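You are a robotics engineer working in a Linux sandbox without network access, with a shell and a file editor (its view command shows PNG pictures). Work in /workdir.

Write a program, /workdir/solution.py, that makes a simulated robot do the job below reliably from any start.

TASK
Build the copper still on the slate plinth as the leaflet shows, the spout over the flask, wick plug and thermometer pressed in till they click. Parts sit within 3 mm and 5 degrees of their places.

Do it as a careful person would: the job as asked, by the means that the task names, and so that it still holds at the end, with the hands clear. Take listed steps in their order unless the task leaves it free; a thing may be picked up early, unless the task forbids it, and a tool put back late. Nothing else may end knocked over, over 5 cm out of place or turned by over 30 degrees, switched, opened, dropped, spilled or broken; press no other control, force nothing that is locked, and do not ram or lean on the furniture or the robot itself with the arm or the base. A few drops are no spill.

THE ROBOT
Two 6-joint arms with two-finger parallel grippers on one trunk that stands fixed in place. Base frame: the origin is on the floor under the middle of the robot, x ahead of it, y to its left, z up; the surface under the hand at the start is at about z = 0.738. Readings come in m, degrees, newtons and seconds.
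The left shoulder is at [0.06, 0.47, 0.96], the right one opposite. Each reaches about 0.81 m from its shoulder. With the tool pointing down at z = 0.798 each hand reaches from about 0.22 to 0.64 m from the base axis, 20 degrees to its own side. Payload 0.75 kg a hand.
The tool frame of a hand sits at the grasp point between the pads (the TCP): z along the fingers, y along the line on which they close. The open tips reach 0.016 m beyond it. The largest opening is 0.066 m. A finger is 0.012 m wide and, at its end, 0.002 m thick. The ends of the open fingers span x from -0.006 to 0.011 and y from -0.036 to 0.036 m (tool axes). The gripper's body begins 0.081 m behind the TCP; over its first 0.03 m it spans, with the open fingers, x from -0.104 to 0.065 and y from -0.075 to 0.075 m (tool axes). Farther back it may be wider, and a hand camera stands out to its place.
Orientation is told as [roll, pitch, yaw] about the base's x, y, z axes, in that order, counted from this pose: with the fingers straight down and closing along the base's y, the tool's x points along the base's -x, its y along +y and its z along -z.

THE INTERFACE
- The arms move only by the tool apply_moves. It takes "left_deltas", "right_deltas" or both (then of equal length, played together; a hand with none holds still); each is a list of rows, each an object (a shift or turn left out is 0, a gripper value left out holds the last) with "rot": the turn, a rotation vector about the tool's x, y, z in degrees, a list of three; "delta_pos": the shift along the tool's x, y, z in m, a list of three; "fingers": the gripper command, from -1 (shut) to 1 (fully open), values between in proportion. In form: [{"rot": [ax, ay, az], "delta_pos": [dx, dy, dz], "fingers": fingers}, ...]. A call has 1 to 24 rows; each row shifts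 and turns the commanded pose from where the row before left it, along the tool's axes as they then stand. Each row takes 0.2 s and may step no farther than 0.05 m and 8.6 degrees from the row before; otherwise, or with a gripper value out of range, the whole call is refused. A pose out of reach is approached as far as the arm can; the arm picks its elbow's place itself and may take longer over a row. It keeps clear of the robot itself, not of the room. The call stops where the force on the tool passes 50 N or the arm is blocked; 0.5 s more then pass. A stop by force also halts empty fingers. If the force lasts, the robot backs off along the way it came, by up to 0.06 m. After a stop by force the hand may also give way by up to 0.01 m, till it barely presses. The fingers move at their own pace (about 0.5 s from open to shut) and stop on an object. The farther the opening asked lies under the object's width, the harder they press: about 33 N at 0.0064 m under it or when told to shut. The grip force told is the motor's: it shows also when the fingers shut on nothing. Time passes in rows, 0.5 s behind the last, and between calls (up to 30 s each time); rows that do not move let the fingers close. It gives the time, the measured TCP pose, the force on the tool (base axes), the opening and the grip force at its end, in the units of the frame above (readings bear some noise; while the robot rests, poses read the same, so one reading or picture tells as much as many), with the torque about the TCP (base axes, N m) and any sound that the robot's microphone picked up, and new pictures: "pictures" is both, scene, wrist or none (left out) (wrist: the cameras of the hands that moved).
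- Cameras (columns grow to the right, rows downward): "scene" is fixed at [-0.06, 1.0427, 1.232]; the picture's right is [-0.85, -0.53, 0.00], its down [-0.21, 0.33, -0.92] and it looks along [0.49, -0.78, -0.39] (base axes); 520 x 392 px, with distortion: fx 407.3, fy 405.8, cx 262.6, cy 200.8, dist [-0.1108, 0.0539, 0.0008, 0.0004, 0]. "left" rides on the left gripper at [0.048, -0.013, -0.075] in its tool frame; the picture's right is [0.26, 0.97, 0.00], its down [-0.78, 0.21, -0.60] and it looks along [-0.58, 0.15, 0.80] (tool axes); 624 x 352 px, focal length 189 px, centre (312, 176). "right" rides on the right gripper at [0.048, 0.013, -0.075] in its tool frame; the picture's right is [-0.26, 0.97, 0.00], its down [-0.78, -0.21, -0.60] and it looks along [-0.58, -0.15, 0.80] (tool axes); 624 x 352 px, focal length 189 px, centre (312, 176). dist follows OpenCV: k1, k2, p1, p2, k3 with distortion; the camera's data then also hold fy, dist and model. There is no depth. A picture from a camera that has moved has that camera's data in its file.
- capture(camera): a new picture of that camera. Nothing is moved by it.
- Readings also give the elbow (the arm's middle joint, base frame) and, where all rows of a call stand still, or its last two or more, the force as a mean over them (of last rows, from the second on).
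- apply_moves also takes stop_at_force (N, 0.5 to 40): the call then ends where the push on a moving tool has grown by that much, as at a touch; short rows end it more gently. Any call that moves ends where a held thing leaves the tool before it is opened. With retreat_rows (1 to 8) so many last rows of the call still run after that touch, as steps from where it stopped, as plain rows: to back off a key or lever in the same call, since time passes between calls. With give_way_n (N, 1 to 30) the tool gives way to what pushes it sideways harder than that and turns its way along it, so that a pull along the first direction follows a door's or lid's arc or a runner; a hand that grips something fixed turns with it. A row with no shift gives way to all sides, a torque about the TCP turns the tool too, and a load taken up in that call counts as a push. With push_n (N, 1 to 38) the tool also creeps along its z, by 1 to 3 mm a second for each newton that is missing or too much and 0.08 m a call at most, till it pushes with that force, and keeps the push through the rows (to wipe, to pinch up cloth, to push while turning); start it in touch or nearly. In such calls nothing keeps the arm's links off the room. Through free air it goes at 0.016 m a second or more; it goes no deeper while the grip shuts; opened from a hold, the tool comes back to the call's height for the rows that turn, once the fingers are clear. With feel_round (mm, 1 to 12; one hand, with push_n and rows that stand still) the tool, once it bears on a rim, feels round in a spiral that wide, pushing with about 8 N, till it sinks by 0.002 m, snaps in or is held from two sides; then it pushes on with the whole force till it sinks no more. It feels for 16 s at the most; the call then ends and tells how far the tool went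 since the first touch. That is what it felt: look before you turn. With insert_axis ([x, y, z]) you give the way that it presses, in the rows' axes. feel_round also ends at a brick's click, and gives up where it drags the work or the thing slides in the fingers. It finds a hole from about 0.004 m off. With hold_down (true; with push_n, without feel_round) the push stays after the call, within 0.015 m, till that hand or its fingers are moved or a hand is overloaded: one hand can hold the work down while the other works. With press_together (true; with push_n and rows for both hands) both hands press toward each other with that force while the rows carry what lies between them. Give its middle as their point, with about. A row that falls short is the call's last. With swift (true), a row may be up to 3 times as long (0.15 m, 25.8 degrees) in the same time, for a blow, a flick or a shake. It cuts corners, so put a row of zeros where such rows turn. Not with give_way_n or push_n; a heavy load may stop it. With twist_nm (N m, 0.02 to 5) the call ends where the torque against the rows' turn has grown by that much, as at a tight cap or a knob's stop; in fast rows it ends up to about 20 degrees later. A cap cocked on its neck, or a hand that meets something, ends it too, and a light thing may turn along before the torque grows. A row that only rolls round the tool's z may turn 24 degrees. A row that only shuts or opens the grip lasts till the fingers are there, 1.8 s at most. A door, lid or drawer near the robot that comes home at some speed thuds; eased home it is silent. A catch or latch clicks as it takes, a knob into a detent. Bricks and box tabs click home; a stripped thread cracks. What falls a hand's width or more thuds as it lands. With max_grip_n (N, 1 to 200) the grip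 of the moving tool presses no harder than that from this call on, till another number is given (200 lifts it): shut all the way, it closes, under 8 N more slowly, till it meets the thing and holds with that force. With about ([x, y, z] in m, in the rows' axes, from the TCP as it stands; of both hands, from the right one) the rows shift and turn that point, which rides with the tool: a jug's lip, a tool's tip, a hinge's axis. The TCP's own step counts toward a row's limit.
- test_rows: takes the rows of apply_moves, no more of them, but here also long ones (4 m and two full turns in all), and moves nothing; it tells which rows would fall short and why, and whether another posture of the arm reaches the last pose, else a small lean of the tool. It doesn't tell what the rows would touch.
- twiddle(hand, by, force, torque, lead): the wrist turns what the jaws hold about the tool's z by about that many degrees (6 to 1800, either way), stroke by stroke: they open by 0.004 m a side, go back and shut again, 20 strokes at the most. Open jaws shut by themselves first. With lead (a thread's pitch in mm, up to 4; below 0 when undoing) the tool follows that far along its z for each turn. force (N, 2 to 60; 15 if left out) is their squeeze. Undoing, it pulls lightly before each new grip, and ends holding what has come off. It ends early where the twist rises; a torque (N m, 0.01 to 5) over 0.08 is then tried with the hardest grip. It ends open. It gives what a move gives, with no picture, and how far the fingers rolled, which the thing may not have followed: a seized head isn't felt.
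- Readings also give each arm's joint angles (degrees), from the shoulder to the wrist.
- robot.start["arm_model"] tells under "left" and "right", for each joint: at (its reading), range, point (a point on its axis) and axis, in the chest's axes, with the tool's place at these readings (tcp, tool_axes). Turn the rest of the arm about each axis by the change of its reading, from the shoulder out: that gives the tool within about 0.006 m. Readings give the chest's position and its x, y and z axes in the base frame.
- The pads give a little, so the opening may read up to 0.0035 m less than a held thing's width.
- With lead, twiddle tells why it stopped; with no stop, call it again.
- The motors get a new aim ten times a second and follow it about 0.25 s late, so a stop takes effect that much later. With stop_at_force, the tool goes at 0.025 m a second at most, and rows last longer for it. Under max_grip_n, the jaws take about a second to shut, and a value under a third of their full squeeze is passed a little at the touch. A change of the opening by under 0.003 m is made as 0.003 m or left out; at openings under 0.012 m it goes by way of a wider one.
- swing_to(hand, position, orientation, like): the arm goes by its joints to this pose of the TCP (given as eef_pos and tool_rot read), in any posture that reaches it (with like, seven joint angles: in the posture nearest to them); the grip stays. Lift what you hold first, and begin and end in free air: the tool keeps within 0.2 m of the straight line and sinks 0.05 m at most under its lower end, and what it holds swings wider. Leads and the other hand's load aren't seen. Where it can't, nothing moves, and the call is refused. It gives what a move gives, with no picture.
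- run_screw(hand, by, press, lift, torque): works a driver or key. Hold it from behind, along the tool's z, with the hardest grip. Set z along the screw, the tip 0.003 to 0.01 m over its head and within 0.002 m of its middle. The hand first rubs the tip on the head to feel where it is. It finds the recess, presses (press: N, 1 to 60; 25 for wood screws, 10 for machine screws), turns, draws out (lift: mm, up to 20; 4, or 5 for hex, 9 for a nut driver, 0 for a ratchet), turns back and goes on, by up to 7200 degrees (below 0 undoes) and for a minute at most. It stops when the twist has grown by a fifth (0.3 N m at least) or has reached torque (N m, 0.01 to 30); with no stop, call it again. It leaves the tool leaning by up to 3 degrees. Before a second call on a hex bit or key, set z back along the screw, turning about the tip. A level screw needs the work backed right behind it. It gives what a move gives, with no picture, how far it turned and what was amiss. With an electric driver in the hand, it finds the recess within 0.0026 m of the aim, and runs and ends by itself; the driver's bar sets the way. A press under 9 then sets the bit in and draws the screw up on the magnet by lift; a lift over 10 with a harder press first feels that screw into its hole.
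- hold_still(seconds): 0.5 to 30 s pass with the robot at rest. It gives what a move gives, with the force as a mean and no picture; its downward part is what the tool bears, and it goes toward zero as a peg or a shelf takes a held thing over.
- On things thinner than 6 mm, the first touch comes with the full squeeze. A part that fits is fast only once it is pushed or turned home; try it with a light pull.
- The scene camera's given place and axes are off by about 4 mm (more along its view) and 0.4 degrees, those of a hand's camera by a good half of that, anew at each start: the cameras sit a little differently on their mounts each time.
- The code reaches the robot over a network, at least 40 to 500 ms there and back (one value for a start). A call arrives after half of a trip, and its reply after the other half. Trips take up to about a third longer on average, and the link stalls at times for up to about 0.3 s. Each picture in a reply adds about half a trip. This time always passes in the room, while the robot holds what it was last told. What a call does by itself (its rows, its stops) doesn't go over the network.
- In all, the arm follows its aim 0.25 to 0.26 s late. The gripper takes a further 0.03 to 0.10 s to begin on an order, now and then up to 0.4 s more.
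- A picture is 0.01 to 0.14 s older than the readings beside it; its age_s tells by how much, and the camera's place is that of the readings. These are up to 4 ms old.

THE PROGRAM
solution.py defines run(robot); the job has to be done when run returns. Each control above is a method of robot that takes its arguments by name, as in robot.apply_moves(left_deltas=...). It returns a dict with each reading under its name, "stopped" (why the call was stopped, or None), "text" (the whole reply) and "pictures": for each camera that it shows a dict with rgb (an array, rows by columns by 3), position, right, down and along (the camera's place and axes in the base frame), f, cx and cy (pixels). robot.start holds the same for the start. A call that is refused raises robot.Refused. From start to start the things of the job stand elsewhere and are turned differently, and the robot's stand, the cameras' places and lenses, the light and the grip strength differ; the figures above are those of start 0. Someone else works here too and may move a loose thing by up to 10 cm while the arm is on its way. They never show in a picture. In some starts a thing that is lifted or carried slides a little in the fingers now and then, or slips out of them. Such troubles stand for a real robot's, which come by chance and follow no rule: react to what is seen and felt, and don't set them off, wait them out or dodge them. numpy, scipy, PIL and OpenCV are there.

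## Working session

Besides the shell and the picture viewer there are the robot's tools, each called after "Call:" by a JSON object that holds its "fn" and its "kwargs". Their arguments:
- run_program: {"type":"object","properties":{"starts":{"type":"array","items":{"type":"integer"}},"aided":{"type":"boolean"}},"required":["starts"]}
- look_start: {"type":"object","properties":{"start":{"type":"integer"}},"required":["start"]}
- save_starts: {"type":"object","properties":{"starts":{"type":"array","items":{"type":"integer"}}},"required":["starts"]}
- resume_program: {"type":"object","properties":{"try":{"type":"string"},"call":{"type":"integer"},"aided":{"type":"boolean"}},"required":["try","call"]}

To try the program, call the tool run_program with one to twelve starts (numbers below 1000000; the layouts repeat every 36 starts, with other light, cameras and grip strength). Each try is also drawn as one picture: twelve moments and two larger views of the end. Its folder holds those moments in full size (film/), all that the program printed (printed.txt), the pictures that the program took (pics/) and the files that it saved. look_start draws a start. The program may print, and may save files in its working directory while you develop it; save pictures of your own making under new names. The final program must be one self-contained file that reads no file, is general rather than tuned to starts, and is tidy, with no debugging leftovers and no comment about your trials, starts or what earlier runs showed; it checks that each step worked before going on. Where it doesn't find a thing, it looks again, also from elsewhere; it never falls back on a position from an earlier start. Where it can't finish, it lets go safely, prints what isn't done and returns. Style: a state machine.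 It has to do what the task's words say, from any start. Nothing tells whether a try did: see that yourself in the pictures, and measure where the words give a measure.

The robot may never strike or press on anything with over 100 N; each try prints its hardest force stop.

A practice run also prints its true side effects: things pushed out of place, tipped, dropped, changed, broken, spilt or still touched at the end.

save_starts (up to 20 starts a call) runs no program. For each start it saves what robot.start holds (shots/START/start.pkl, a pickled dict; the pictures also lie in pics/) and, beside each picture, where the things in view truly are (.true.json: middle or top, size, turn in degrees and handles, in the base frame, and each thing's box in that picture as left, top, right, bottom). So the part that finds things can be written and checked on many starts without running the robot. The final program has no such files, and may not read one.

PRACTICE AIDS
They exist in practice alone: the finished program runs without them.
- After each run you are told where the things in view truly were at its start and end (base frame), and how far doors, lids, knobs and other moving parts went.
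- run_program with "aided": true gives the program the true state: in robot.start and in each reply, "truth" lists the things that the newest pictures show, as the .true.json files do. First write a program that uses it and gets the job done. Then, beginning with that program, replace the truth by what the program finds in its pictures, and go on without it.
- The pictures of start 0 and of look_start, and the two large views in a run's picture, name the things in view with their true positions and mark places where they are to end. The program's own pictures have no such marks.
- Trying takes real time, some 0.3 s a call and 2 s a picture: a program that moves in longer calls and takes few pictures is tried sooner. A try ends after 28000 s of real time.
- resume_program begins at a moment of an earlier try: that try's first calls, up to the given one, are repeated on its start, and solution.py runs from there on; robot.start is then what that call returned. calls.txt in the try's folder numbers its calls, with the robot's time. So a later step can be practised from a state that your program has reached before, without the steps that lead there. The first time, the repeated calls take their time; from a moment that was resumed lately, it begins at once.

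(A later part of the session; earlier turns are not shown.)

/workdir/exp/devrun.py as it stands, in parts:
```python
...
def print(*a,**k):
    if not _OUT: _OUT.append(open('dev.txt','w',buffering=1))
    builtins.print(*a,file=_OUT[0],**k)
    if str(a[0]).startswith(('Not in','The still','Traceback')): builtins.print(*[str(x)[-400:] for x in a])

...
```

```bash
cd /workdir && cat src/f_arm.py
```

```text
# ---------------------------------------------------------------- the arms

SHOULDER = {"left": np.array([0.06, 0.47, 0.96]), "right": np.array([0.06, -0.47, 0.96])}
UPPER_ARM, FOREARM, HAND = np.array([0.06, 0.0, 0.3]), 0.3, 0.1998
Q_LOW = np.array([-125.0, -70.0, 20.0, -167.0, -97.0, -167.0])
Q_HIGH = np.array([125.0, 68.5, 168.0, 167.0, 118.0, 167.0])
SHOULDER_END, ELBOW_END = 69.9, 15.5
REST = np.array([0.0, -45.0, 125.0, 0.0, 70.0, 0.0])
STIFFNESS = np.array([4.0, 6.0, 5.0, 1.3, 1.5, 1.0])        # N m per degree
JERK = np.array([0.08, 0.15, 0.18, 0.18, 0.18, 0.1])        # degrees by which a short joint move lands off
SHARED_LEAD = np.array([0.5, 0.0, 0.4, 0.8, 0.6, 0.6])      # how far a joint's leads for both ways change together
WIDEST = 0.066
STATES = 2 * 15 + 6 * (len(SHAPES) + 3)

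# One finger in the tool frame, with y counted outward from its pad.
FINGER_TIP = np.array([(-1, 0, 16), (8.2, 0, 16), (-1, 3, 16), (8.2, 3.5, 16)]) * MM
FINGER_HEEL = np.array([(-25.4, 6.5, -53), (18.9, 5, -34.5), (-25.4, 25, -53), (18.9, 23.7, -34.5)]) * MM
FINGER_ROOT = np.array([(x, y, z) for y in (6, 26) for x, z in
                        ((19, -34), (25.8, -44), (25.5, -53), (18.3, -75), (-18.3, -75), (-24, -53))]) * MM
FINGER_POINTS = np.vstack([FINGER_TIP + s * (FINGER_HEEL - FINGER_TIP) for s in (0, .08, .18, .3, .45, .7, 1)]
                          + [FINGER_ROOT])
# Balls (x, y, z, radius) that fill the right hand's body; the left hand is its mirror image.
HAND_BALLS = np.array([(-80, 0, -115, 33), (-45, 0, -105, 22), (54, 14, -84, 14), (35, 14, -85, 8),
                       *[(0, y, -97, 30) for y in (-44, -15, 15, 44)],
                       (0, 0, -135, 36), (0, 0, -170, 34), (0, 0, -200, 36)]) * MM


def both_fingers(points, opening):
    return [(points + [0, opening / 2, 0]) * [1, side, 1] for side in (1, -1)]


def links(q):
    """Elbow, wrist and tool pose as seen from the shoulder, and the joints' axes (q in degrees, any leading shape)."""
    waist = rot(2, q[..., 0])
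    fore = waist @ rot(1, q[..., 1] + q[..., 2])
    rolled = fore @ rot(2, q[..., 3])
    R = rolled @ rot(1, q[..., 4]) @ rot(2, q[..., 5])
    elbow = waist @ rot(1, q[..., 1]) @ UPPER_ARM
    wrist = elbow + FOREARM * fore[..., 2]
    T = np.zeros(q.shape[:-1] + (4, 4))
    T[..., :3, :3], T[..., :3, 3], T[..., 3, 3] = R, wrist + HAND * R[..., 2], 1.0
    axes = np.stack([waist[..., 2], waist[..., 1], waist[..., 1], fore[..., 2], rolled[..., 1], R[..., 2]], -2)
    return elbow, wrist, T, axes


def forward(shoulder, q):
    T = links(q)[2]
    T[..., :3, 3] += shoulder
    return T


def joint_jacobian(shoulder, q, point):
    """Shift of a point on the tool and turn of the tool, per degree of each joint."""
    elbow, wrist, _, axes = links(q)
    levers = point - shoulder - np.array([0 * elbow] * 2 + [elbow] + [wrist] * 3)
    return np.vstack([np.cross(axes, levers).T, axes.T]) * math.radians(1)


def inverse(shoulder, T):
    """Joint angles for tool poses, for both ways of the wrist (axis -2); nan where out of reach."""
    R = T[..., :3, :3]
    w = T[..., :3, 3] - HAND * R[..., 2] - shoulder
    d, upper = np.linalg.norm(w, axis=-1), np.linalg.norm(UPPER_ARM)
    waist = np.degrees(np.arctan2(w[..., 1], w[..., 0]))
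    lean = np.arctan2(np.hypot(w[..., 0], w[..., 1]), w[..., 2])
    with np.errstate(invalid="ignore"):
        lift = lean - np.arccos((upper ** 2 + d * d - FOREARM ** 2) / (2 * upper * d))
        fore = np.degrees(lean + np.arccos((FOREARM ** 2 + d * d - upper ** 2) / (2 * FOREARM * d)))
    lift = np.degrees(lift - math.atan2(UPPER_ARM[0], UPPER_ARM[2]))
    M = np.swapaxes(rot(2, waist) @ rot(1, fore), -1, -2) @ R
    first = np.degrees(np.arctan2(M[..., 1, 2], M[..., 0, 2]))
    bend = np.degrees(np.arccos(np.clip(M[..., 2, 2], -1, 1)))
    last = np.degrees(np.arctan2(M[..., 2, 1], -M[..., 2, 0]))
    return np.stack([np.stack([waist, lift, fore - lift, wrap(first + flip), side * bend, wrap(last + flip)], -1)
                     for side, flip in ((1, 0), (-1, 180))], -2)


class Trouble(Exception):
    """A step did not work."""


class Arm:
    """One arm. Its joints truly stand some degrees off their readings; they are soft and stick,
    so the command has to lead them. Angles and poses given to it are true ones."""

    def __init__(self, robot, hand, index):
        self.robot, self.hand, self.index = robot, hand, slice(index, index + 15)
        self.errors = np.zeros(15)      # joint offsets, their part that goes with the posture, the shoulder's shift
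        self.lead = np.array([[0.2, 0.0, 0.6, 0.4, 0.4, 0.4], [-0.2, -1.5, -0.6, -0.4, -0.4, -0.4]])
        self.way, self.snapped = np.zeros(6), False
        self.adrift = True              # the commanded pose is not known
        self.rounding = np.eye(4)       # by what the rounded rows have left the commanded pose off the aim
        self.shunned = []               # postures in which it fell short
        self.trail = []                 # the places that were passed when it last sank
        self.balls = HAND_BALLS * [1, -1 if hand == "left" else 1, 1, 1]
        self.read(robot.start)
        self.aim = self.came_from = self.settled_at = self.q
        self.camera = self.hue = self.load = None

    # What the arm's readings and estimated errors give.

    def read(self, reply):
        """Takes in the readings; the joint angles are sharpened by the finer reading of the TCP."""
        hand, side = self.hand, -1 if self.hand == "left" else 1
        self.opening = reply[hand + "_grip_width"]
        self.snapped |= any(sound in str(reply.get("heard")) for sound in ("snap", "click"))
        self.wrench = np.r_[reply[hand + "_ft_force"], reply[hand + "_moment"]]
        q = np.array(reply[hand + "_joint angles"])[[0, 1, 3, 4, 5, 6]] * [side, 1, 1, side, 1, side]
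        R = Rotation.from_euler("xyz", reply[hand + "_tool_rot"], degrees=True).as_matrix() * [-1, 1, -1]
        T = forward(SHOULDER[hand], q)
        weight = np.repeat([1 / (0.05 * MM), 1 / math.radians(0.05)], 3)
        J = joint_jacobian(SHOULDER[hand], q, T[:3, 3]) * weight[:, None]
        miss = np.r_[reply[hand + "_eef_pos"] - T[:3, 3], rotvec(R @ T[:3, :3].T)] * weight
        self.q = q + np.linalg.solve(J.T @ J + np.eye(6) / 0.05 ** 2, J.T @ miss)
        self.correct(0.0)

    def correct(self, change):
        self.errors += change
        self.bias = self.errors[:6] + self.errors[6:12]
        self.shoulder = SHOULDER[self.hand] + self.errors[12:]
        self.angles = self.q + self.bias
        self.T = forward(self.shoulder, self.angles)

    def jacobian(self, pivot):
        J, joints = np.zeros((6, STATES)), joint_jacobian(self.shoulder, self.angles, pivot)
        J[:, self.index] = np.hstack([joints, joints, np.eye(6, 3)])
        return J

    def solve(self, T):
        """Joint angles for tool poses, for both ways of the wrist; nan where they are out of range."""
        q = inverse(self.shoulder, T)
        return np.where(((q - self.bias > Q_LOW) & (q - self.bias < Q_HIGH)).all(-1, keepdims=True), q, np.nan)

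    def solve_near(self, T, near):
        """Joint angles for tool poses with the wrist bent the way it is in near."""
        return self.solve(T)[..., int(near[4] < 0), :]

    def body_balls(self, q):
        """Middles and radii of the balls that fill the hand and the arm."""
        elbow, wrist, T, _ = links(q)
        hand = self.balls[:, :3] @ np.swapaxes(T[..., :3, :3], -1, -2) + T[..., None, :3, 3]
        s = np.linspace(0, 0.86, 7)[:, None]
        arm = [elbow[..., None, :] + s * (wrist - elbow)[..., None, :], (0.4 + 0.6 * s[::2]) * elbow[..., None, :]]
        return np.concatenate([hand] + arm, -2) + self.shoulder, np.r_[self.balls[:, 3], np.full(11, 0.04)]

    def fingers(self):
        """The convex pieces of both fingers, in the base frame."""
        return [apply(self.T, finger) for piece in (np.vstack([FINGER_TIP, FINGER_HEEL]), FINGER_ROOT)
                for finger in both_fingers(piece, self.opening)]

    # Moving.

    def send(self, rows, **options):
        reply = self.robot.apply_moves(**{self.hand + "_deltas": rows}, **options)
        self.read(reply)
        return reply

    def command(self, aims, pace=1.0):
        """Sends the commanded joint angles through the aims. The shoulder lifts the stretched arm slowly, or it would stall."""
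        if self.adrift:
            with suppress(Trouble):
                self.swing(self.angles)
        rows, q0, told = [], self.aim, links(self.aim)[2] @ self.rounding
        for q1 in np.clip(aims, [-174, -100, ELBOW_END, -174, -104, -174], [174, SHOULDER_END, 177, 174, 125, 174]):
            _, wrists, rough, _ = links(np.linspace(q0, q1, 12))
            length = np.linalg.norm(np.diff(rough[:, :3, 3], axis=0), axis=1).max()
            angle = max(np.linalg.norm(rotvec(a[:3, :3].T @ b[:3, :3])) for a, b in zip(rough, rough[1:]))
            moving = max(length / 0.045, math.degrees(angle) / 8, np.abs(q1 - q0).max() / 11 / 9, 1e-4) / pace
            lifting = (q0 - q1)[1] / 11 / (0.7 + 8 * ramp(np.linalg.norm(wrists[:-1, :2], axis=1), 0.53, 0.38))
            along = np.r_[0, np.cumsum(np.maximum(moving, lifting))]
            qs = q0 + np.outer(np.interp(np.linspace(0, along[-1], math.ceil(along[-1]) + 1), along, np.arange(12) / 11), q1 - q0)
            for q, T in zip(qs[1:], links(qs[1:])[2]):
                step = inv(told) @ T
                shift, turning = step[:3, 3].round(4), np.degrees(rotvec(step)).round(2)
                told = told @ pose(shift, turn(np.radians(turning)))
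                rows.append((q, inv(T) @ told, {"delta_pos": shift.tolist(), "rot": turning.tolist()}))
            q0 = q1
        for i in range(0, len(rows), 24):
            batch = rows[i:i + 24]
            reply = self.send([row for _, _, row in batch])
            self.aim, self.rounding, _ = batch[-1]
            if reply["stopped"] or "out of reach" in reply["text"]:
                self.give_up(reply["stopped"] or "out of reach")

    def give_up(self, reason):
        self.aim, self.adrift = self.q, True
        if "left the tool" not in reason:
            self.shunned.append(self.angles)
        raise Trouble(f"the {self.hand} arm fell short ({reason})")

    def swing(self, angles):
        """Goes to the angles by the robot's own joint move, which also passes a straight wrist."""
        q, side = angles - self.bias, -1 if self.hand == "left" else 1
        T = forward(SHOULDER[self.hand], q)
        turned = Rotation.from_matrix(T[:3, :3] * [-1, 1, -1]).as_euler("xyz", degrees=True)
        like = np.insert(q * [side, 1, 1, side, 1, side], 2, 0.0)
        try:
            self.read(self.robot.swing_to(hand=self.hand, position=T[:3, 3].tolist(), orientation=turned.tolist(),
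                                          like=like.tolist()))
        except self.robot.Refused as refusal:
            raise Trouble(f"the {self.hand} arm could not swing ({refusal})")
        self.aim, self.rounding, self.way, self.adrift = q, np.eye(4), np.zeros(6), False

    def follow(self, path, pace=1.0, learn=True):
        """Moves the joints through the path of angles. Each command leads its joint by what that needs;
        the command of a joint that is to stay rests midway between its two leads."""
        aims, way = [], None
        q = self.came_from = self.q
        for target in np.array(path) - self.bias:
            before, way = way, np.sign(target - q) * (np.abs(target - q) > 0.4 * JERK)
            lead = np.where(way == 0, self.lead.mean(0), np.where(way > 0, *self.lead))
            if before is None or (way != before).any():
                aims.append(q + lead)
            q = np.where(way == 0, q, target)
            aims.append(q + lead)
        self.command(aims, pace)
        self.way = way
        if learn:
            self.learn()

    def learn(self):
        """Notes by how much the joints trail their command after a move through free air."""
        for j, (lead, moved) in enumerate(zip(np.clip(self.aim - self.q, -3.5, 3.5), self.q - self.came_from)):
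            way = self.way[j] or np.sign(moved) * (abs(moved) > JERK[j])
            k = int(way < 0)
            change = lead - self.lead[k, j]
            if way and abs(moved) > 0.06:
                self.lead[k, j] += change * (0.8 if abs(moved) > 3 else 0.5)
                self.lead[1 - k, j] += change * SHARED_LEAD[j] * (0.8 if abs(moved) > 3 else 0.2)
            elif change * way > 0:
                self.lead[k, j] += 0.7 * change
        self.lead = -np.sort(-self.lead, axis=0)

    def travel(self, route):
        for q in route:
            bends = self.q[4], q[4] - self.bias[4]
            if min(bends) > 4 or max(bends) < -4:
                self.follow([q])
                if self.angles[1] > q[1] + 2.5:
                    self.follow([q], pace=0.1)
            else:
                for piece in np.linspace(self.angles, q, 2 + int(np.abs(q - self.angles).max() / 60))[1:]:
                    self.swing(piece)
            if np.linalg.norm(links(self.angles)[1] - links(q)[1]) > 0.04:
                self.give_up("it does not follow")

    def reach(self, goal, near):
        """The joint angles, not far from near, that come closest to a pose within their ranges and with a bent wrist."""
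        low, high = Q_LOW - [0, 0, 3.5, 4, 4, 4], Q_HIGH + [0, 0.5, 4, 4, 4, 4]
        (low if near[4] > self.bias[4] else high)[4] = math.copysign(5.0, near[4] - self.bias[4])

        def misfit(q):
            T = forward(self.shoulder, q + self.bias)
            return np.r_[(T - goal)[:3, 3] / MM, np.degrees(rotvec(T @ inv(goal))) * [1, 1, 0.4], (q + self.bias - near) / 80]

        found = least_squares(misfit, np.clip(near - self.bias, low, high), bounds=(low, high), ftol=1e-4)
        if np.abs(found.fun).max() > 6:
            raise Trouble(f"the {self.hand} arm does not reach")
        return found.x + self.bias

    def line(self, goal, pace=0.5, learn=True):
        """Takes the tool straight to a pose nearby."""
        start, path = self.T, [self.angles]
        length = np.linalg.norm(self.miss(goal, start[:3, 3]) * [1, 1, 1, 0.1, 0.1, 0.1])
        for share in np.linspace(0, 1, 2 + int(length / 0.012))[1:]:
            path.append(self.reach(blend(start, goal, share), path[-1]))
        self.follow(path[1:], pace, learn)

    def miss(self, goal, point):
        """The step that would take the tool to the goal, told at a point that rides with the tool."""
        carried = goal @ inv(self.T)
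        return np.r_[apply(carried, point) - point, rotvec(carried)]

    def settle(self, goal, point, across, upright=1.5, lean=0.8, slope=(0, 0), tries=12, learn=True):
        """Corrects the pose by the fewest joints that do it, till a point (in the tool frame) is in its place.

        The tolerances are in mm and degrees; across counts from a line of that slope through the place."""
        weight = np.diag(1 / np.array([across * MM] * 2 + [upright * MM] + [math.radians(lean)] * 3))
        weight[:2, 2] = -weight[0, 0] * np.array(slope)
        for attempt in range(tries):
            miss = weight @ self.miss(goal, apply(self.T, point))
            if max(math.hypot(*miss[:2]), abs(miss[2]), np.linalg.norm(miss[3:])) < 1 + attempt / tries:
                break
            J = weight @ joint_jacobian(self.shoulder, self.angles, apply(self.T, point))
            choices = []
            for mask in range(1, 64):
                A = J * [mask >> j & 1 for j in range(6)]
                dq = np.linalg.solve(A.T @ A + np.eye(6) * 0.05, A.T @ miss)
                if (np.abs(dq) > 0.4 * JERK).any():
                    choices.append((np.sum((miss - A @ dq) ** 2) + 0.6 * np.sum((A * JERK) ** 2) + 0.05 * dq @ dq, mask, dq))
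            if choices:
                self.follow([self.angles + min(choices)[2]], learn=learn)

    def slope(self, point):
        """How far aside a point (in the tool frame) goes for each unit that the shoulder alone lifts it."""
        way = joint_jacobian(self.shoulder, self.angles, apply(self.T, point))[:3, 1]
        return way[:2] / way[2]

    def bearing(self):
        """The upward force on the tool, as the shoulder's motor tells it."""
        way = joint_jacobian(self.shoulder, self.angles, self.T[:3, 3])[:, 1]
        return way @ self.wrench / way[2]

    def sink(self, point, drop):
        """Lowers a point (in the tool frame) by the shoulder alone. True if it bears on something before that."""
        low, aim, forces = apply(self.T, point)[2] - drop, self.q + self.lead.mean(0), []
        over, self.trail = 0.0, [apply(self.T, point)]
        while self.trail[-1][2] > low:
            if over > 1.0 or over > 0.45 and forces[-1] > min(forces) + 2.0:
                return True
            aim[1] = self.q[1] + self.lead[0, 1] + max(over, -0.1) + 0.26
            self.command([aim.copy()], pace=0.2)
            over = aim[1] - self.q[1] - self.lead[0, 1]
            forces.append(self.bearing())
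            self.trail.append(apply(self.T, point))
        return False

    def push(self, force, point, anchor):
        """Presses down harder by so many newtons at a point, and steers the tool back over the anchor pose.

        The waist is left alone: it would stick under the load and then jump."""
        J = joint_jacobian(self.shoulder, self.angles, point)
        miss = self.miss(anchor, point) * [1, 1, 0, 1, 1, 1]
        weighted = J * np.repeat([1, 0.15], 3)[:, None]
        back = np.linalg.solve(weighted.T @ weighted + 2e-7 * np.eye(6), weighted.T @ (miss * np.repeat([1, 0.15], 3)))
        self.command([self.aim - force * J[2] / math.radians(1) / STIFFNESS + np.r_[0, 0.7 * back[1:]]], pace=0.4)

    def relax(self):
        """Takes the push off."""
        self.command([self.q + self.lead.mean(0)], pace=0.3)

    def grip(self, opening):
        self.send([{"fingers": float(np.clip(2 * opening / WIDEST - 1, -1, 1))}])
```

```bash
cd /workdir && cat src/g_world.py
```

```text
# ---------------------------------------------------------------- what is known of the room

MOUNT = {hand: pose([0.0478, side * 0.0125, -0.0747], Rotation.from_matrix(np.array(
    [[-side * 0.2558, 0.9667, 0], [-0.7757, -side * 0.2052, -0.5968], [-0.577, -side * 0.1528, 0.8023]]).T).as_matrix())
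    for hand, side in (("left", -1), ("right", 1))}
POSTURE_ERROR = np.array([0.15, 0.25, 0.25, 0.3, 0.3, 0.3])
ARM_ERROR = np.r_[1.2, 1.2, 1.2, 3, 3, 3, POSTURE_ERROR, [4 * MM] * 3]
BALL = unit(np.array([(x, y, z) for x in (-1, 0, 1) for y in (-1, 0, 1) for z in (-1, 0, 1) if x or y or z]))


class FingerEdges(Shape):
    """The outline of the open fingers, by which a camera's place on its hand is measured."""

    def __init__(self):
        lines = [(FINGER_TIP[0], FINGER_TIP[1], 0.1, 0.9, 6), (FINGER_TIP[3], FINGER_HEEL[3], 0.03, 0.8, 40),
                 (FINGER_TIP[0], FINGER_HEEL[0], 0.03, 0.7, 40)]
        points = np.vstack([a + np.linspace(s0, s1, n)[:, None] * (b - a) for a, b, s0, s1, n in lines])
        runs = np.vstack([np.tile(unit(b - a), (n, 1)) for a, b, _, _, n in lines])
        runs = np.vstack([runs, runs * [1, -1, 1]])
        self.creases = np.hstack([np.vstack(both_fingers(points, WIDEST)), runs, runs])
        self.solids = self.back = ()
        self.middle, self.radius = np.zeros(3), 0.0


class Thing:
    """A pose that hangs on a parent (an arm, another thing or nothing), with six entries in the world's covariance."""

    def __init__(self, name, parent, local, index):
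        self.name, self.parent, self.local, self.index = name, parent, local, slice(index, index + 6)
        self.shape = SHAPES.get(name)
        self.found = False          # it has been found once
        self.known = False          # its place is known now
        self.moved = False          # a hand has been at it
        self.built = False          # it sits where the leaflet shows it

    @property
    def T(self):
        return self.parent.T @ self.local if self.parent else self.local

    @property
    def body(self):
        return Body(self.name, self.shape, self.T)

    def own_jacobian(self, pivot):
        T = self.T
        R = T[:3, :3]
        return np.block([[R, np.cross(R.T, pivot - T[:3, 3]).T], [0 * R, R]])

    def jacobian(self, pivot):
        J = self.parent.jacobian(pivot) if self.parent else np.zeros((6, STATES))
        J[:, self.index] = self.own_jacobian(pivot)
        return J

    def correct(self, change):
        self.local = self.local @ pose(change[:3], turn(change[3:]))


def sliding(arm, shift, lean, height, spin):
    """The covariance by which an arm's load may move about the line between the pads, told about the load's middle."""
    carried = np.eye(6)
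    carried[:3, 3:] = np.cross(np.eye(3), arm.load.body.middle - apply(arm.T, FINGER_TIP[:2].mean(0))).T
    return carried @ scatter(shift, lean, height, spin, arm.T[:3, 1]) @ carried.T


class World:
    """One Kalman filter over the arms' errors, the cameras' mounts, the table and all things on it."""

    def __init__(self, robot):
        self.robot, self.P = robot, np.zeros((STATES, STATES))
        self.arms = [Arm(robot, "left", 0), Arm(robot, "right", 15)]
        indices = iter(range(30, STATES, 6))
        self.table = Thing("table", None, pose([0.45, 0, 0.74]), next(indices))
        self.P[self.table.index, self.table.index] = scatter(0, 0, height=10)
        self.things = {name: Thing(name, self.table, np.eye(4), next(indices)) for name in SHAPES}
        for arm in self.arms:
            self.P[arm.index, arm.index] = np.diag(ARM_ERROR) ** 2
            arm.camera = Thing("camera", arm, MOUNT[arm.hand], next(indices))
            self.P[arm.camera.index, arm.camera.index] = scatter(1.4, 0.25, height=3)
        self.ground = None
        self.frames = [*self.arms, *[arm.camera for arm in self.arms], self.table, *self.things.values()]

    @property
    def floor(self):
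        return self.table.T[2, 3]

    def other(self, arm):
        return self.arms[arm is self.arms[0]]

    def bodies(self, *without):
        return [t.body for t in self.things.values() if t.known and t not in without]

    # The filter.

    def update(self, H, S, step, after=0.0):
        """Takes in that the quantities H x, of covariance S, were found at step with the covariance after."""
        K = np.linalg.solve(S, H @ self.P).T
        self.P -= K @ (S - after) @ K.T
        self.P = (self.P + self.P.T) / 2
        change = K @ step
        for frame in self.frames:
            frame.correct(change[frame.index])

    def loosen(self, thing, S):
        """The thing may have moved: adds a covariance, told in base axes about its middle."""
        back = np.linalg.inv(thing.own_jacobian(thing.body.middle))
        self.P[thing.index, thing.index] += back @ S @ back.T

    def drift(self, arm, least=0.0):
        """The part of the arm's errors that goes with its posture changes as it moves."""
        keep = math.exp(-np.sum((arm.q - arm.settled_at) ** 2) / 35 ** 2 - least)
        arm.settled_at, i = arm.q.copy(), slice(arm.index.start + 6, arm.index.start + 12)
        self.P[i] *= keep
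        self.P[:, i] *= keep
        self.P[i, i] += np.diag(POSTURE_ERROR ** 2) * (1 - keep ** 2)
        arm.correct(np.r_[np.zeros(6), arm.errors[6:12] * (keep - 1), np.zeros(3)])

    def hang(self, thing, parent):
        """From now on the thing moves with that parent."""
        T = thing.T
        old = thing.jacobian(T[:3, 3]) - parent.jacobian(T[:3, 3])
        A = np.eye(STATES)
        A[thing.index] = np.linalg.solve(thing.own_jacobian(T[:3, 3]), old)
        self.P = A @ self.P @ A.T
        thing.parent, thing.local = parent, inv(parent.T) @ T

    def put(self, thing, T, S, parent=None):
        """Forgets where the thing was: it is at T, within the covariance S, on the parent or the table."""
        thing.parent = parent or self.table
        thing.local, thing.known, thing.found = inv(thing.parent.T) @ T, True, True
        self.P[thing.index] = self.P[:, thing.index] = 0
        self.loosen(thing, S)

    def tie(self, thing, frame, T, pivot, noise):
        """Takes in that the thing is at T, which moves with the frame, within the noise (about the pivot)."""
        H = thing.jacobian(pivot) - frame.jacobian(pivot)
        carried = T @ inv(thing.T)
        self.update(H, H @ self.P @ H.T + noise, np.r_[apply(carried, pivot) - pivot, rotvec(carried)])

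    def doubt(self, thing, frame, pivot):
        """The covariance of a thing's pose as seen from a frame."""
        H = thing.jacobian(pivot) - frame.jacobian(pivot)
        return H @ self.P @ H.T

    # Pictures.

    def shoot(self, arm):
        """A picture from the resting arm, with the readings that go with it."""
        reply = arm.send([{"delta_pos": [0.0, 0.0, 0.0]}], pictures="wrist")
        self.other(arm).read(reply)
        for each in self.arms:
            self.drift(each)
        return reply["pictures"][arm.hand]

    def picture(self, arm):
        """A new view, with the hands masked out."""
        shot = self.shoot(arm)
        other = self.other(arm)
        balls = [middle + radius * BALL for middle, radius in zip(*other.body_balls(other.angles))]
        view = View(shot, arm.camera.T, arm.fingers() + other.fingers() + balls)
        view.arm, view.q = arm, arm.q
        return view

    @contextmanager
    def recall(self, view):
        """Lets the arm stand, in thought, where it took the view."""
        arm, now = view.arm, view.arm.q
        arm.q = view.q
        self.drift(arm)
        view.camera = arm.camera.T
        yield arm
        view.camera, arm.q = arm.camera.T, now
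        self.drift(arm)

    def measure_mount(self, arm):
        """Finds the camera's place on the hand from the open fingers in its picture."""
        view = View(self.shoot(arm), arm.camera.T)
        H = arm.jacobian(arm.T[:3, 3]) - arm.camera.jacobian(arm.T[:3, 3])
        S = H @ self.P @ H.T + scatter(0.2, 0.05)
        match = fit(view, Body("fingers", FingerEdges(), arm.T), S)
        if match and match.support > 0.5:
            self.update(H, S, match.step, match.covariance)
            return True
        return False

    def match(self, view, thing, slack=None):
        """Fits one thing to the view and takes in the result; slack is a covariance by which it may have moved.

        Gives True if it is there, False if it isn't and None if the view can't tell."""
        arm, body = view.arm, thing.body
        view.camera = arm.camera.T
        others, sight = self.bodies(thing), body.middle - view.camera[:3, 3]
        distance, edges = np.linalg.norm(sight), Edges(view, body, others)
        H = thing.jacobian(body.middle) - arm.camera.jacobian(body.middle)
        S = H @ self.P @ H.T + scatter(0.2 + 1.2 * distance, 0.02 / body.shape.radius,
                                       0.3 + distance * (2 + 0.2 / body.shape.radius), axis=sight / distance)
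        match = fit(view, body, S, others, edges)
        if match and slack is not None and match.merit < 0.7:
            moved = fit(view, body, S + slack, others, edges)
            gain = 0.23 if thing.parent in self.arms and match.merit > 0.3 else 0.1
            if moved and moved.merit > max(match.merit + gain, 0.35):
                match, S = moved, S + slack
                self.loosen(thing, slack)
        if match is None or match.merit < 0.27:
            return False if match and match.count > 50 else None
        self.update(H, S, match.step, match.covariance)
        return True

    def absorb(self, view, slack):
        """Fits all known things to the view; gives what it told of each."""
        shown = [(len(Edges(view, t.body, self.bodies(t), cell=4)), t) for t in self.things.values() if t.known]
        seen = {thing: self.match(view, thing, slack.get(thing))
                for count, thing in sorted(shown, key=lambda pair: -pair[0]) if count >= 12}
        view.camera = view.arm.camera.T
        return seen

    def look(self, arm, slack=None):
        """Takes a picture and fits all known things to it; gives the view and what it told of each."""
        view, slack = self.picture(arm), {self.things["holder"]: scatter(6, 0, 0, 5), **(slack or {})}
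        for each in self.arms:
            if each.load:
                self.loosen(each.load, sliding(each, 0.2, 0.08, 0.05, 0.3) * (each is arm))
                slack[each.load] = sliding(each, 2.5, 3, 0.2, 9)
        seen = self.absorb(view, slack)
        if self.things["cooler"] in slack:
            find_spout(self, view)
        return view, seen

    def review(self, views):
        """Fits all known things to earlier views afresh; gives those that the views speak against."""
        for arm in self.arms:
            self.P[arm.index, arm.index] += np.diag(0.2 * ARM_ERROR) ** 2
        votes = {thing: 0 for thing in self.things.values() if thing.known}
        for thing in votes:
            self.loosen(thing, scatter(2, 0, 0, 1) if thing.parent is self.table else scatter(0.5, 0.2))
        for view in views:
            with self.recall(view):
                for thing, there in self.absorb(view, {}).items():
                    votes[thing] += {True: 1, False: -1, None: 0}[there]
        return [thing for thing in votes if votes[thing] < 0]

    def stray(self, body, views):
        """The body at a pose nearby that the views bear out clearly better, if there is one."""
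        others = self.bodies(self.things[body.name])

        def merit(candidate):
            return sum(m.merit for m in (fit(view, candidate, scatter(0.7, 0.5), others) for view in views) if m)

        matches = [fit(view, body.at(shifted(body.T, rise * UP)), scatter(4, 6), others) for view in views for rise in (0, 0.01)]
        best = max((match.body for match in matches if match), key=merit, default=body)
        return best if merit(best) > merit(body) + 0.09 * len(views) else None

    # Taking and leaving things.

    def take(self, arm, thing):
        """The fingers have shut on the thing: it rides along with them."""
        self.drift(arm, 0.03)
        self.hang(thing, arm)
        arm.load, thing.built = thing, False
        self.loosen(thing, sliding(arm, 0.4, 1.5, 2.0, 1.0))

    def square(self, arm, pad):
        """Takes in that the axis of the load runs square between the pads, at that point (in the tool frame)."""
        T, across, pad = arm.load.T, arm.T[:3, 1], apply(arm.T, pad)
        axis = T[:3, 2]
        point = T[:3, 3] + axis * ((pad - T[:3, 3]) @ axis)
        squared = turn_between(axis, axis - across * (axis @ across))
        T = nudged(T, np.r_[across * ((pad - point) @ across), rotvec(squared)], point)
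        noise = scatter(100, 0, 0.3, axis=across) + scatter(0, 100, 0, 0.5, axis=unit(np.cross(across, axis)))
        self.tie(arm.load, arm, T, point, noise)

    def leave(self, arm, parent):
        """The fingers have opened: the load stays on the parent."""
        self.drift(arm, 0.03)
        self.hang(arm.load, parent)
        arm.load = None

    def lay(self, thing):
        """Takes in that the thing rests on the table."""
        T, middle = thing.T, thing.body.middle
        if upright(T):
            T = nudged(T, np.r_[0, 0, 0, rotvec(turn_between(T[:3, 2], UP))], middle)
        T = shifted(T, (self.floor - thing.body.at(T).bottom) * UP)
        self.tie(thing, self.table, T, middle, scatter(100, 0.2 if upright(T) else 100, 0.3, 100))
```

```bash
cd /workdir && cat jq.py; cat exp/devrun.py | head -150; grep -h "STOPPED" runs/03[3-9]*/dev.txt runs/04*/dev.txt | cut -c1-120
```

```text
# jq.py RUN l|r from to [step]
from jt import *
np.set_printoptions(precision=1)
run,h,a,b=sys.argv[1],sys.argv[2],int(sys.argv[3]),int(sys.argv[4]); stp=int(sys.argv[5]) if len(sys.argv)>5 else 1
n0=max(int(f.split('_')[1]) for f in os.listdir(f'runs/{run}/ck') if f.startswith('ck') and int(f.split('_')[1])<a)
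L={n:(name,k,r) for n,name,k,r in pickle.load(open(f'runs/{run}/log.pkl','rb'))}
H={'l':'left','r':'right'}[h]
for i,(n,q,d,t) in enumerate(x for x in trace(run,h,n0,b) if x[0]>=a):
    if i%stp==0: print(n,L[n][0][:2],len(L[n][1].get(H+'_deltas',[])),' '.join(f'{x:.1f}' for x in q),'| lead',' '.join(f'{x:.1f}' for x in d),'| Nm',' '.join(f'{x:.1f}' for x in t[[1,2,4]]))


# ======================= development wrapper
import pickle, time, os, json, traceback
np.set_printoptions(precision=1, suppress=True, linewidth=170)
DEV=dict(aided=True, resume=None, stop=None)
#DEVOPTS
import builtins
_OUT=[]
def print(*a,**k):
    if not _OUT: _OUT.append(open('dev.txt','w',buffering=1))
    builtins.print(*a,file=_OUT[0],**k)
    if str(a[0]).startswith(('Not in','The still','Traceback')): builtins.print(*[str(x)[-400:] for x in a])

def overlay(view, bodies, k=2):
    im=cv2.resize((255*(view.rgb[:,:,::-1]/255.)**.75).astype(np.uint8),None,fx=k,fy=k,interpolation=cv2.INTER_CUBIC)
    for b in bodies:
        e=Edges(view,b,[o for o in bodies if o is not b]); s=e.support(view)
        for (x,y),q in zip((e.uv+.5)*k-.5,s): cv2.circle(im,(int(round(x)),int(round(y))),0,(255,255,0) if q>.4 else (255,0,255),-1)
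    return im[::-1,::-1].copy()

class Logged:
    def __init__(s, robot):
        s.r=robot; s.start=robot.start; s.Refused=robot.Refused; s.log=[]; s.n=0; s.truth={}; s.fresh={}; s.pic=None; s.t=0; s.centres={}
        s.see(robot.start)
    def see(s,r):
        if r.get('truth'):
            s.fresh=true_poses(r['truth']); s.truth.update(s.fresh); s.raw=r['truth']; s.centres.update({NAME[t['name']]:t['centre'] for t in s.raw if t['name'] in NAME})
    def __getattr__(s, name):
        if name.startswith('__'): raise AttributeError(name)
        def f(**k):
            try: r=getattr(s.r,name)(**k)
            except s.Refused as e: print('  REFUSED',name,str(e)[:300]); raise
            s.n+=1; s.t=r.get('time_s',s.t)
            if k.get('pictures'): s.see(r); s.pic=r['pictures']['left' if 'left_deltas' in k else 'right']
            if r.get('stopped') or 'out of reach' in r['text']: print('  STOPPED',s.n,r.get('stopped'),[l for l in r['text'].split('\n') if 'reach' in l])
            snd=[l for l in r['text'].split('\n') if 'sound' in l.lower() or 'heard' in l.lower() or 'click' in l.lower() or 'thud' in l.lower()]
            if snd: print('  SOUND',s.n,snd)
            s.log.append((s.n,name,k,{a:b for a,b in r.items() if a!='pictures'})); return r
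        return f

LOOKS=[]; NOTES=[]
_fit=fit
def fit(view,body,*a,**k):
    m=_fit(view,body,*a,**k)
    if len(NOTES)<60: NOTES.append((body.name,None if m is None else (round(float(m.support),2),m.count,round(m.surprise))))
    return m
_look=World.look
def look(self,arm,slack=None):
    NOTES.clear(); t0=time.process_time(); view,seen=_look(self,arm,slack); R=self.robot; t1=time.process_time()
    LOOKS.append(dict(n=R.n,hand=arm.hand,pic=R.pic,camera=view.camera,clear=(view.clear>0),bodies={b.name:b.T for b in self.bodies()},truth=dict(R.fresh),raw=getattr(R,'raw',None),state=STATE[0],q=[a.q for a in self.arms],opening=[a.opening for a in self.arms],tools=[a.T for a in self.arms],mounts=[a.camera.local for a in self.arms],floor=self.table.T[2,3],step=JOB[0].step and JOB[0].step.name))
    l=LOOKS.pop(); l['clear']=cv2.imencode('.png',l['clear'].astype(np.uint8))[1]; l['pic']=dict(l['pic'],rgb=cv2.imencode('.png',l['pic']['rgb'])[1]); os.makedirs('looks',exist_ok=True); pickle.dump(l,open(f'looks/{R.n:04d}.pkl','wb'))
    j=JOB[0]; focus=[j.step.name,j.step.base] if j.step else []
    o=' '.join(f'{n[:4]}{m}' for n,m in NOTES if n in focus or (m and m[0]<.3 and m[1]>50))
    if j.step and j.step.name in R.fresh:
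        ref='plinth' if STATE[0] in('approach','grasp','lift') else j.step.base
        if ref in R.truth:
            e=(j.part.T[:3,3]-self.things[ref].T[:3,3])-(R.truth[j.step.name][:3,3]-R.truth[ref][:3,3]); o+=f' | err vs {ref[:4]} {e*1e3}'
        o+=f" tilt {angle_between(j.part.T[:3,2],UP):.1f}/{[t['tilt'] for t in R.raw if NAME.get(t['name'])==j.step.name]}"
    print(f'   look {R.n} {arm.hand[0]} {t1-t0:.1f}s',o.replace(', ',','))
    return view,seen
World.look=look
_settle=Arm.settle
def settle(self,goal,point,*a,**k):
    n=self.robot.n; r=_settle(self,goal,point,*a,**k); m=self.miss(goal,apply(self.T,point)); print(f'   settle {self.robot.n-n}x',m[:3]*1e3,np.degrees(m[3:])); return r
Arm.settle=settle
_line=Arm.line
def line(self,goal,pace=.5,learn=True):
    _line(self,goal,pace,learn)
    if not learn: m=self.miss(goal,self.T[:3,3]); print(f'   line {self.robot.n} at',JOB[0].offset() if self.load else np.r_[m[:3]*1e3,np.degrees(m[3:])],f'behind {-m[2]*1e3:.1f}','F',self.wrench[:3])
Arm.line=line
_push=Arm.push
def push(self,force,point,anchor):
    r=_push(self,force,point,anchor); print(f'   push {self.robot.n} at',JOB[0].offset() if self.load else (self.T[:3,3]-anchor[:3,3])*1e3,f'F {self.bearing():.1f} {self.wrench[2]}'); return r
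Arm.push=push
OFF=lambda a: JOB[0].offset() if a.load else (apply(a.T,[.0036,0,.016])-apply(JOB[0].part.T,[0,0,JOB[0].step.head*MM]))/MM
_sink=Arm.sink; _command=Arm.command; TRACE=[]
def command(self,aims,pace=1.):
    r=_command(self,aims,pace)
    if TRACE: TRACE.append('%.1f,%.1f,%.1f(o%.2f F%.1f)'%(*OFF(self),self.aim[1]-self.q[1]-self.lead[0,1],self.bearing()))
    return r
Arm.command=command
def sink(self,point,drop):
    TRACE.append('%.1f,%.1f,%.1f(F%.1f)'%(*OFF(self),self.bearing()))
    try: r=_sink(self,point,drop); print(f'   sink {self.robot.n} {r}',*TRACE); return r
    finally: TRACE.clear()
Arm.sink=sink
_travel=Arm.travel
def travel(self,route):
    _travel(self,route); print(f'   travel {self.hand[0]} {len(route)} ->',np.round(self.angles),'off',self.angles-route[-1])
Arm.travel=travel
_stray=World.stray
def stray(self,thing,views):
    r=_stray(self,thing,views)
    if r is not None: print('   stray',thing.name,(r.T[:3,3]-thing.T[:3,3])*1e3,round(angle_between(r.T[:3,2],thing.T[:3,2])))
    if STATE[0]!='check': return r
    R=self.robot; st=JOB[0].step
    if st.name in R.fresh and st.base in R.truth and (not JOB[0].leg or JOB[0].leg.final): print('   true seat',st.name[:4],[t['tilt'] for t in R.raw if NAME.get(t['name'])==st.name],(R.truth[st.name][:3,3]-R.truth[st.base][:3,3])@R.truth['plinth'][:3,:3]*1e3-st.seat[:3,3]*1e3,'pl',(apply(inv(R.truth['plinth']),R.truth[st.name][:3,3])-(inv(self.things['plinth'].T)@drawn_place(self,st))[:3,3])*1e3,'est',(thing.T[:3,3]-drawn_place(self,st)[:3,3])@R.truth['plinth'][:3,:3]*1e3)
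    return r
World.stray=stray
STATE=['']; JOB=[None]; GROUND=[None,None]

_picture=World.picture
def picture(self,arm):
    v=_picture(self,arm); R=self.robot; v.n=R.n
    if STATE[0]=='survey':
        os.makedirs('sv',exist_ok=True); pickle.dump(dict(n=R.n,hand=arm.hand,q=[a.q for a in self.arms],opening=[a.opening for a in self.arms],pic=dict(R.pic,rgb=cv2.imencode('.png',R.pic['rgb'])[1]),truth=getattr(R,'raw',None)),open(f'sv/{R.n:04d}.pkl','wb'))
    return v
World.picture=picture
def star(W,b):
    R=W.robot
    if b.name not in R.centres or 'plinth' not in R.truth: return ''
    d=np.linalg.norm(apply(W.things['plinth'].T@inv(R.truth['plinth']),R.centres[b.name])-b.middle)
    return f'*{d*1e3:.0f}mm' if d<.03 else ''
def told(W,f): return f'{f.contrast*100:.0f},{f.support*100:.0f}@{f.body.middle[0]*100:.0f},{f.body.middle[1]*100:.0f}t{angle_between(f.body.T[:3,2],UP):.0f}'+star(W,f.body)
FINDS=[]
_finds=Finder.finds
def finds(self,thing,rests,count):
    r=_finds(self,thing,rests,count); FINDS.extend(r); return r
Finder.finds=finds
_locate=Job.locate
def locate(self,finder,thing):
    FINDS.clear(); t0=time.process_time(); r=_locate(self,finder,thing)
    print('   find',thing.name,'YES' if thing.known else 'no',star(self.world,thing.body) if thing.known else '',*[told(self.world,f) for f in FINDS],f'{time.process_time()-t0:.0f}s'); return r
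Job.locate=locate
_review=World.review
def review(self,views):
    r=_review(self,views); print('   review',len(views),[t.name for t in r]); return r
World.review=review
def verdict(job,R,robot):
    raw={}
    for _,_,_,r in R.log:
        for t in r.get('truth') or []: raw[t['name']]=t
    for c in('scene','left','right'):
        for t in robot.capture(camera=c).get('truth') or []: raw[t['name']]=t
    P=true_poses(raw.values()); raw={NAME[n]:t for n,t in raw.items() if n in NAME}; W=job.world; o=[]
    if 'plinth' not in P: return
    for st in STEPS:
        if st.name not in P: continue
        d=((inv(P['plinth'])@P[st.name])-(inv(W.things['plinth'].T)@drawn_place(W,st)))[:3,3]*1e3; t=raw[st.name]
        yaw=wrap(t['yaw']-raw['plinth']['yaw'])*st.keyed
        if np.linalg.norm(d)>2.2 or t['tilt']>2 or abs(yaw)>1: o.append(f"{st.name} {math.hypot(*d[:2]):.1f} z{d[2]:.1f} t{t['tilt']} y{yaw:.0f};")
    print('VERDICT',*o); builtins.print('VERDICT',*o)
def run(robot):
    R=Logged(robot)
    import sys,types; m=types.ModuleType(__name__); m.__dict__.update(globals()); sys.modules[__name__]=m
    if DEV['resume']:
        job,name,R.truth,g=pickle.load(open(DEV['resume'],'rb')); job.world.robot=R; job.world.ground=g and pickle.load(open(os.path.join(os.path.dirname(DEV['resume']),os.path.basename(g)),'rb'))
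        for n,t in job.world.things.items(): t.shape=SHAPES[n]
        for a in job.world.arms: a.robot=R; a.rounding=getattr(a,'rounding',np.eye(4)); a.adrift|=DEV.get('resync',False)
  STOPPED 166 stopped in row 5 (left hand): the held thing left the tool; the commanded pose is now the measured one []
  STOPPED 660 stopped in row 7 (right hand): the held thing left the tool; the commanded pose is now the measured one []
  STOPPED 133 stopped in row 3 (right hand): the held thing left the tool; the commanded pose is now the measured one []
  STOPPED 759 stopped in row 9 (right hand): the held thing left the tool; the commanded pose is now the measured one []
  STOPPED 983 stopped in row 1 (left hand): the force on the tool passed its limit at 52 N (the readings are from after 
  STOPPED 446 stopped in row 7 (right hand): the held thing left the tool; the commanded pose is now the measured one []
  STOPPED 496 stopped in row 1 (left hand): the held thing left the tool; the commanded pose is now the measured one []
```

```bash
cd /workdir && cat > z.py <<'EOF'
import pickle,glob,numpy as np
L=pickle.load(open('runs/041_start124/log.pkl','rb'))
print([(n,r['left_grip_width']) for n,name,k,r in L if 493<=n<=500])
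# change of the opening while a thing is held, over all recent runs
for run in sorted(glob.glob('runs/03[6-9]_*')+glob.glob('runs/041_*')):
    try: L=pickle.load(open(run+'/log.pkl','rb'))
    except Exception as e: continue
    o=[]
    for h in('left','right'):
        held=None
        for n,name,k,r in L:
            f=[x['fingers'] for x in k.get(h+'_deltas',[]) if 'fingers' in x]
            w=r[h+'_grip_width']*1e3
            if f:
                if held and held[1]-held[2]>1.0: o.append((h[0],held[0],round(held[1],1),round(held[2],1)))
                held=[n,w,w] if f[-1]==-1 else None
            elif held: held[2]=min(held[2],w)
    print(run[5:],o)
EOF
python z.py; cat src/c_parts.py
```

```text
[(493, 0.0661), (494, 0.0507), (495, 0.0518), (496, 0.0), (497, 0.0), (498, 0.0), (499, 0.0), (500, 0.0)]
036_start87 [('l', 161, 50.2, 0.0)]
036_start90 [('r', 657, 60.1, 0.0)]
036_start92 [('r', 130, 50.1, 0.0), ('r', 756, 60.5, 0.0)]
036_start94 []
036_start95 []
037_start101 []
037_start96 []
037_start97 []
037_start98 []
037_start99 [('r', 513, 18.4, 17.3), ('r', 571, 20.1, 17.0)]
038_start98 []
039_start102 []
039_start106 []
039_start107 []
039_start126 [('r', 443, 11.6, 0.0)]
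039_start130 []
041_start113 []
041_start124 [('l', 494, 50.7, 0.0)]
041_start127 []
041_start129 []
041_start140 []


# ---------------------------------------------------------------- the kit (sizes in mm)

BROWN, BRASS, BLACK, GREY, WHITE, TABLE = range(6)
SLAB, BURNER_RING, PILLAR_RING, FLASK_RING, PIPE_SPAN = 20.0, -85.0, 35.0, 108.0, 120.0


def at(x=0.0, y=0.0, z=0.0, rotation=None):
    return pose(np.array([x, y, z]) * MM, rotation)


def hoop(stuff, inner, outer, low, high, frame=None, **edges):
    return Lathe(stuff, [(inner, low), (outer, low), (outer, high), (inner, high), (inner, low)], frame, **edges)


SHAPES = {
    "plinth": Shape(Block(GREY, (-150, -59.7, 0.2), (150, 59.7, SLAB)),
                    *[hoop(BRASS, r, r + 3.1, SLAB + 0.3, 25.5, at(x))
                      for x, r in ((BURNER_RING, 22.7), (PILLAR_RING, 25.0), (FLASK_RING, 22.2))]),
    "holder": Shape(Block(BROWN, (-100, -50, 0), (100, 50, 6)),
                    *[hoop(BROWN, r - 5, r, 6, top, at(x, y))
                      for x, y, r, top in ((-60, 25, 10, 66), (60, 25, 10, 19.5), (-45, -28, 11, 17.3), (35, -28, 8.8, 21.7))]),
    "burner": Shape(Lathe(BRASS, [(0, 0), (21, 0), (21, 18.3), (18.2, 22.8), (9.6, 24), (9.6, 28), (6.9, 28), (5.9, 26.6),
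                                  (5.9, 16), (0, 16)])),
    "flask": Shape(Lathe(GREY, [(0, 0), *curve((20.6, 0), (21.3, 7), (20.8, 15), (16.1, 29), (11.7, 43), (10.9, 52),
                                               (12.3, 62)), (0, 62)])),
    "pillar": Shape(Lathe(BROWN, [(0, 0), (24.1, 0), (24.1, 9), (13.9, 19.6), (13.9, 62.8), (26, 70.1), (26, 82),
                                  (20.8, 82), (20.8, 74.2), (0, 74.2)])),
    "wick": Shape(Lathe(BRASS, [(0, 0), (3.8, 0), (5.4, 1.2), (5.4, 8.3), (9.55, 8.3), (9.55, 17.4), (8, 18.6), (0, 18.6)]),
                  Lathe(WHITE, [(0, 18.6), (3.1, 18.6), (3.1, 26), (0, 26)]), spacing=1.5),
    "stove": Shape(hoop(BLACK, 27.1, 30.1, 0, 11.6), hoop(BLACK, 27.2, 30, 44, 58),
                   hoop(BLACK, 27.7, 29.4, 11.6, 44, rims=False, limbs=False)),
    "boiler": Shape(Lathe(BROWN, [(0, 0), (25.5, 0), (25.5, 7.9),
                                  *curve((33.4, 7.9), (40.5, 19), (42, 32), (36, 50), (26.1, 60.1), pieces=3),
                                  (26.1, 80), (24.3, 80), (24.3, 59.6), (19.2, 59.6), (19.2, 10), (0, 10)])),
    "sieve": Shape(Lathe(BRASS, [(0, 0), (22.5, 0), (22.5, 2), (2.6, 2), (2.6, 22.4), (6.1, 22.4), (6.1, 33.2), (4.7, 34.8),
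                                 (0, 34.8)]), spacing=2),
    "column": Shape(Lathe(BROWN, [(20.4, 0), (22.6, 0), (22.6, 9.8), (26, 9.8), (26, 50), (24, 50), (24, 11), (20.4, 11),
                                   (20.4, 0)])),
    "dome": Shape(Lathe(BROWN, [(0, 0), (22.8, 0), (22.8, 9.9),
                                 *curve((26.5, 9.9), (30, 23.5), (25.3, 36), (15.1, 45), (9, 50.1), pieces=3),
                                 (9, 64), (5.7, 64), (5.7, 50), (0, 50)])),
    "cooler": Shape(Lathe(BROWN, [(0, 0), (19.3, 0), (19.3, 8.2), (29.6, 8.2), (29.6, 79), (30.6, 81), (30.6, 83),
                                   (28.3, 83), (28.3, 10.5), (0, 10.5)]),
                    rod(BRASS, 2.2, (29.6, 0, 21), (71.7, 0, 18.2)), rod(BRASS, 2.2, (71.7, 0, 18.2), (73.4, 0, 6.5))),
    "coil": Shape(hoop(BROWN, 21.8, 26, 0, 57),
                  Lathe(BRASS, [(0, 74), (8.9, 74), (8.9, 94), (5.7, 94), (5.7, 80), (0, 80)])),
    "pipe": Shape(Lathe(BRASS, [(0, 44), (2.9, 44), (3.9, 45), (3.9, 54), (8.8, 54), (8.8, 82), (4.2, 82), (4.2, 68), (0, 68)]),
                  rod(BRASS, 6.4, (8, 0, 62), (16.3, 0, 62)),
                  *[rod(BROWN, 5.7, a, b) for a, b in pairwise([(16.3, 0, 62.3), (47, 0, 65.6), (52, 0, 65.4), (110.7, 0, 48.7),
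                                                                (117.1, 0, 43.9), (120, 0, 37.1), (120, 0, 18.5)])],
                  Lathe(BRASS, [(0, 0), (2.9, 0), (3.9, 1), (3.9, 10.3), (7.2, 10.3), (7.2, 18.5), (0, 18.5)], at(PIPE_SPAN))),
    "thermometer": Shape(Lathe(GREY, [(0, 0), (2.9, 0), (2.9, 15), (16, 15), (16, 25), (15.1, 26.7), (0, 26.7)]),
                         Lathe(WHITE, [(0, 26), (14, 26), (14, 26.8), (0, 26.8)], rims=False, limbs=False), spacing=2),
}
KEYED = ("plinth", "holder", "cooler", "pipe")       # the things that are not round
SPOUT = Shape(*SHAPES["cooler"].solids[1:])
PIPE_IN_HOLDER = at(-60, 25, 12)
PIPE_FEET = np.array([(0, 0, 44), (PIPE_SPAN, 0, 0)]) * MM


@dataclass
class Step:
    """One step of the leaflet: where a part goes and how it is held."""
    name: str
    base: str               # the part that it sits on
    seat: np.ndarray        # its pose on that part
    depth: float            # how far it goes down into its seat
    over: float             # how far it goes down past other parts before that
    width: float            # its width where it is gripped
    band: float             # the height at which it is gripped
    reach: float            # how far the finger tips go past that place
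    brim: float             # the highest place at which it can be gripped
    keyed: bool = False     # its turn about the upright matters
    head: float = 0.0       # of a plug that clicks in: the height at which it is pressed,
    caught: float = 0.0     # the gap over its seat under which it stands in its hole,
    bears: tuple = ()       # and the forces (N) with which the gripping fingers press it before and after that
    play: float = 16.0      # by how much the open fingers are wider than it
    risk: float = 0.0       # what the planner charges for this grip
    endwise: bool = False   # the fingers close along its axis

    @property
    def clicks(self):
        return self.head > 0

    def kinds(self, head_down=False):
        """The step with each of its grips: the usual one, one that needs less room and, of a lying plug, one by its ends."""
        length = SHAPES[self.name].high[2] / MM
        sparing = replace(self, band=2 * self.band - self.brim if head_down else self.brim, reach=3, play=8, risk=4.0)
        by_ends = replace(self, width=length, band=length / 2, reach=5, play=12, risk=5.0, endwise=True)
        return [self, sparing] + [by_ends] * self.clicks


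STEPS = [
    Step("burner", "plinth", at(BURNER_RING, 0, SLAB), 7, 0, 42, 15, 4, 15.5),
    Step("flask", "plinth", at(FLASK_RING, 0, SLAB), 7, 0, 23, 54, 9, 57),
    Step("pillar", "plinth", at(PILLAR_RING, 0, SLAB), 7, 0, 52, 76, 12, 78),
    Step("wick", "burner", at(z=20), 8, 0, 19, 15.3, 4, 14.8, head=18.6, caught=5.7, bears=(19, 28), play=11),
    Step("stove", "plinth", at(BURNER_RING, 0, SLAB), 7, 39, 60, 51, 12, 54),
    Step("boiler", "stove", at(z=50), 8, 0, 52, 71, 8, 76),
    Step("sieve", "boiler", at(z=60), 20, 0, 12, 29, 8, 31),
    Step("column", "boiler", at(z=70), 10, 15, 52, 38, 14, 46),
    Step("dome", "column", at(z=40), 10, 0, 18, 58, 6, 60),
    Step("cooler", "pillar", at(z=74.2), 8, 0, 60, 66, 14, 75, keyed=True),
    Step("coil", "cooler", at(z=10.5), 72.5, 0, 18, 86, 8, 90),
    Step("pipe", "dome", at(z=10), 10, 0, 18, 76.5, 5, 78, keyed=True),
    Step("thermometer", "pipe", at(z=69.5), 12.5, 0, 32, 20.5, 9, 21.5, head=26.7, caught=7.3, bears=(12, 4)),
]
ORDER = {step.name: number for number, step in enumerate(STEPS)}
# The plinth can be towed by any of its rings; here the seat is that ring's place.
TOWS = [Step("plinth", "table", at(x), 0, 0, width, 27, 2.5, 27, keyed=True)
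        for x, width in ((BURNER_RING, 51), (PILLAR_RING, 56.6), (FLASK_RING, 50.6))]
```

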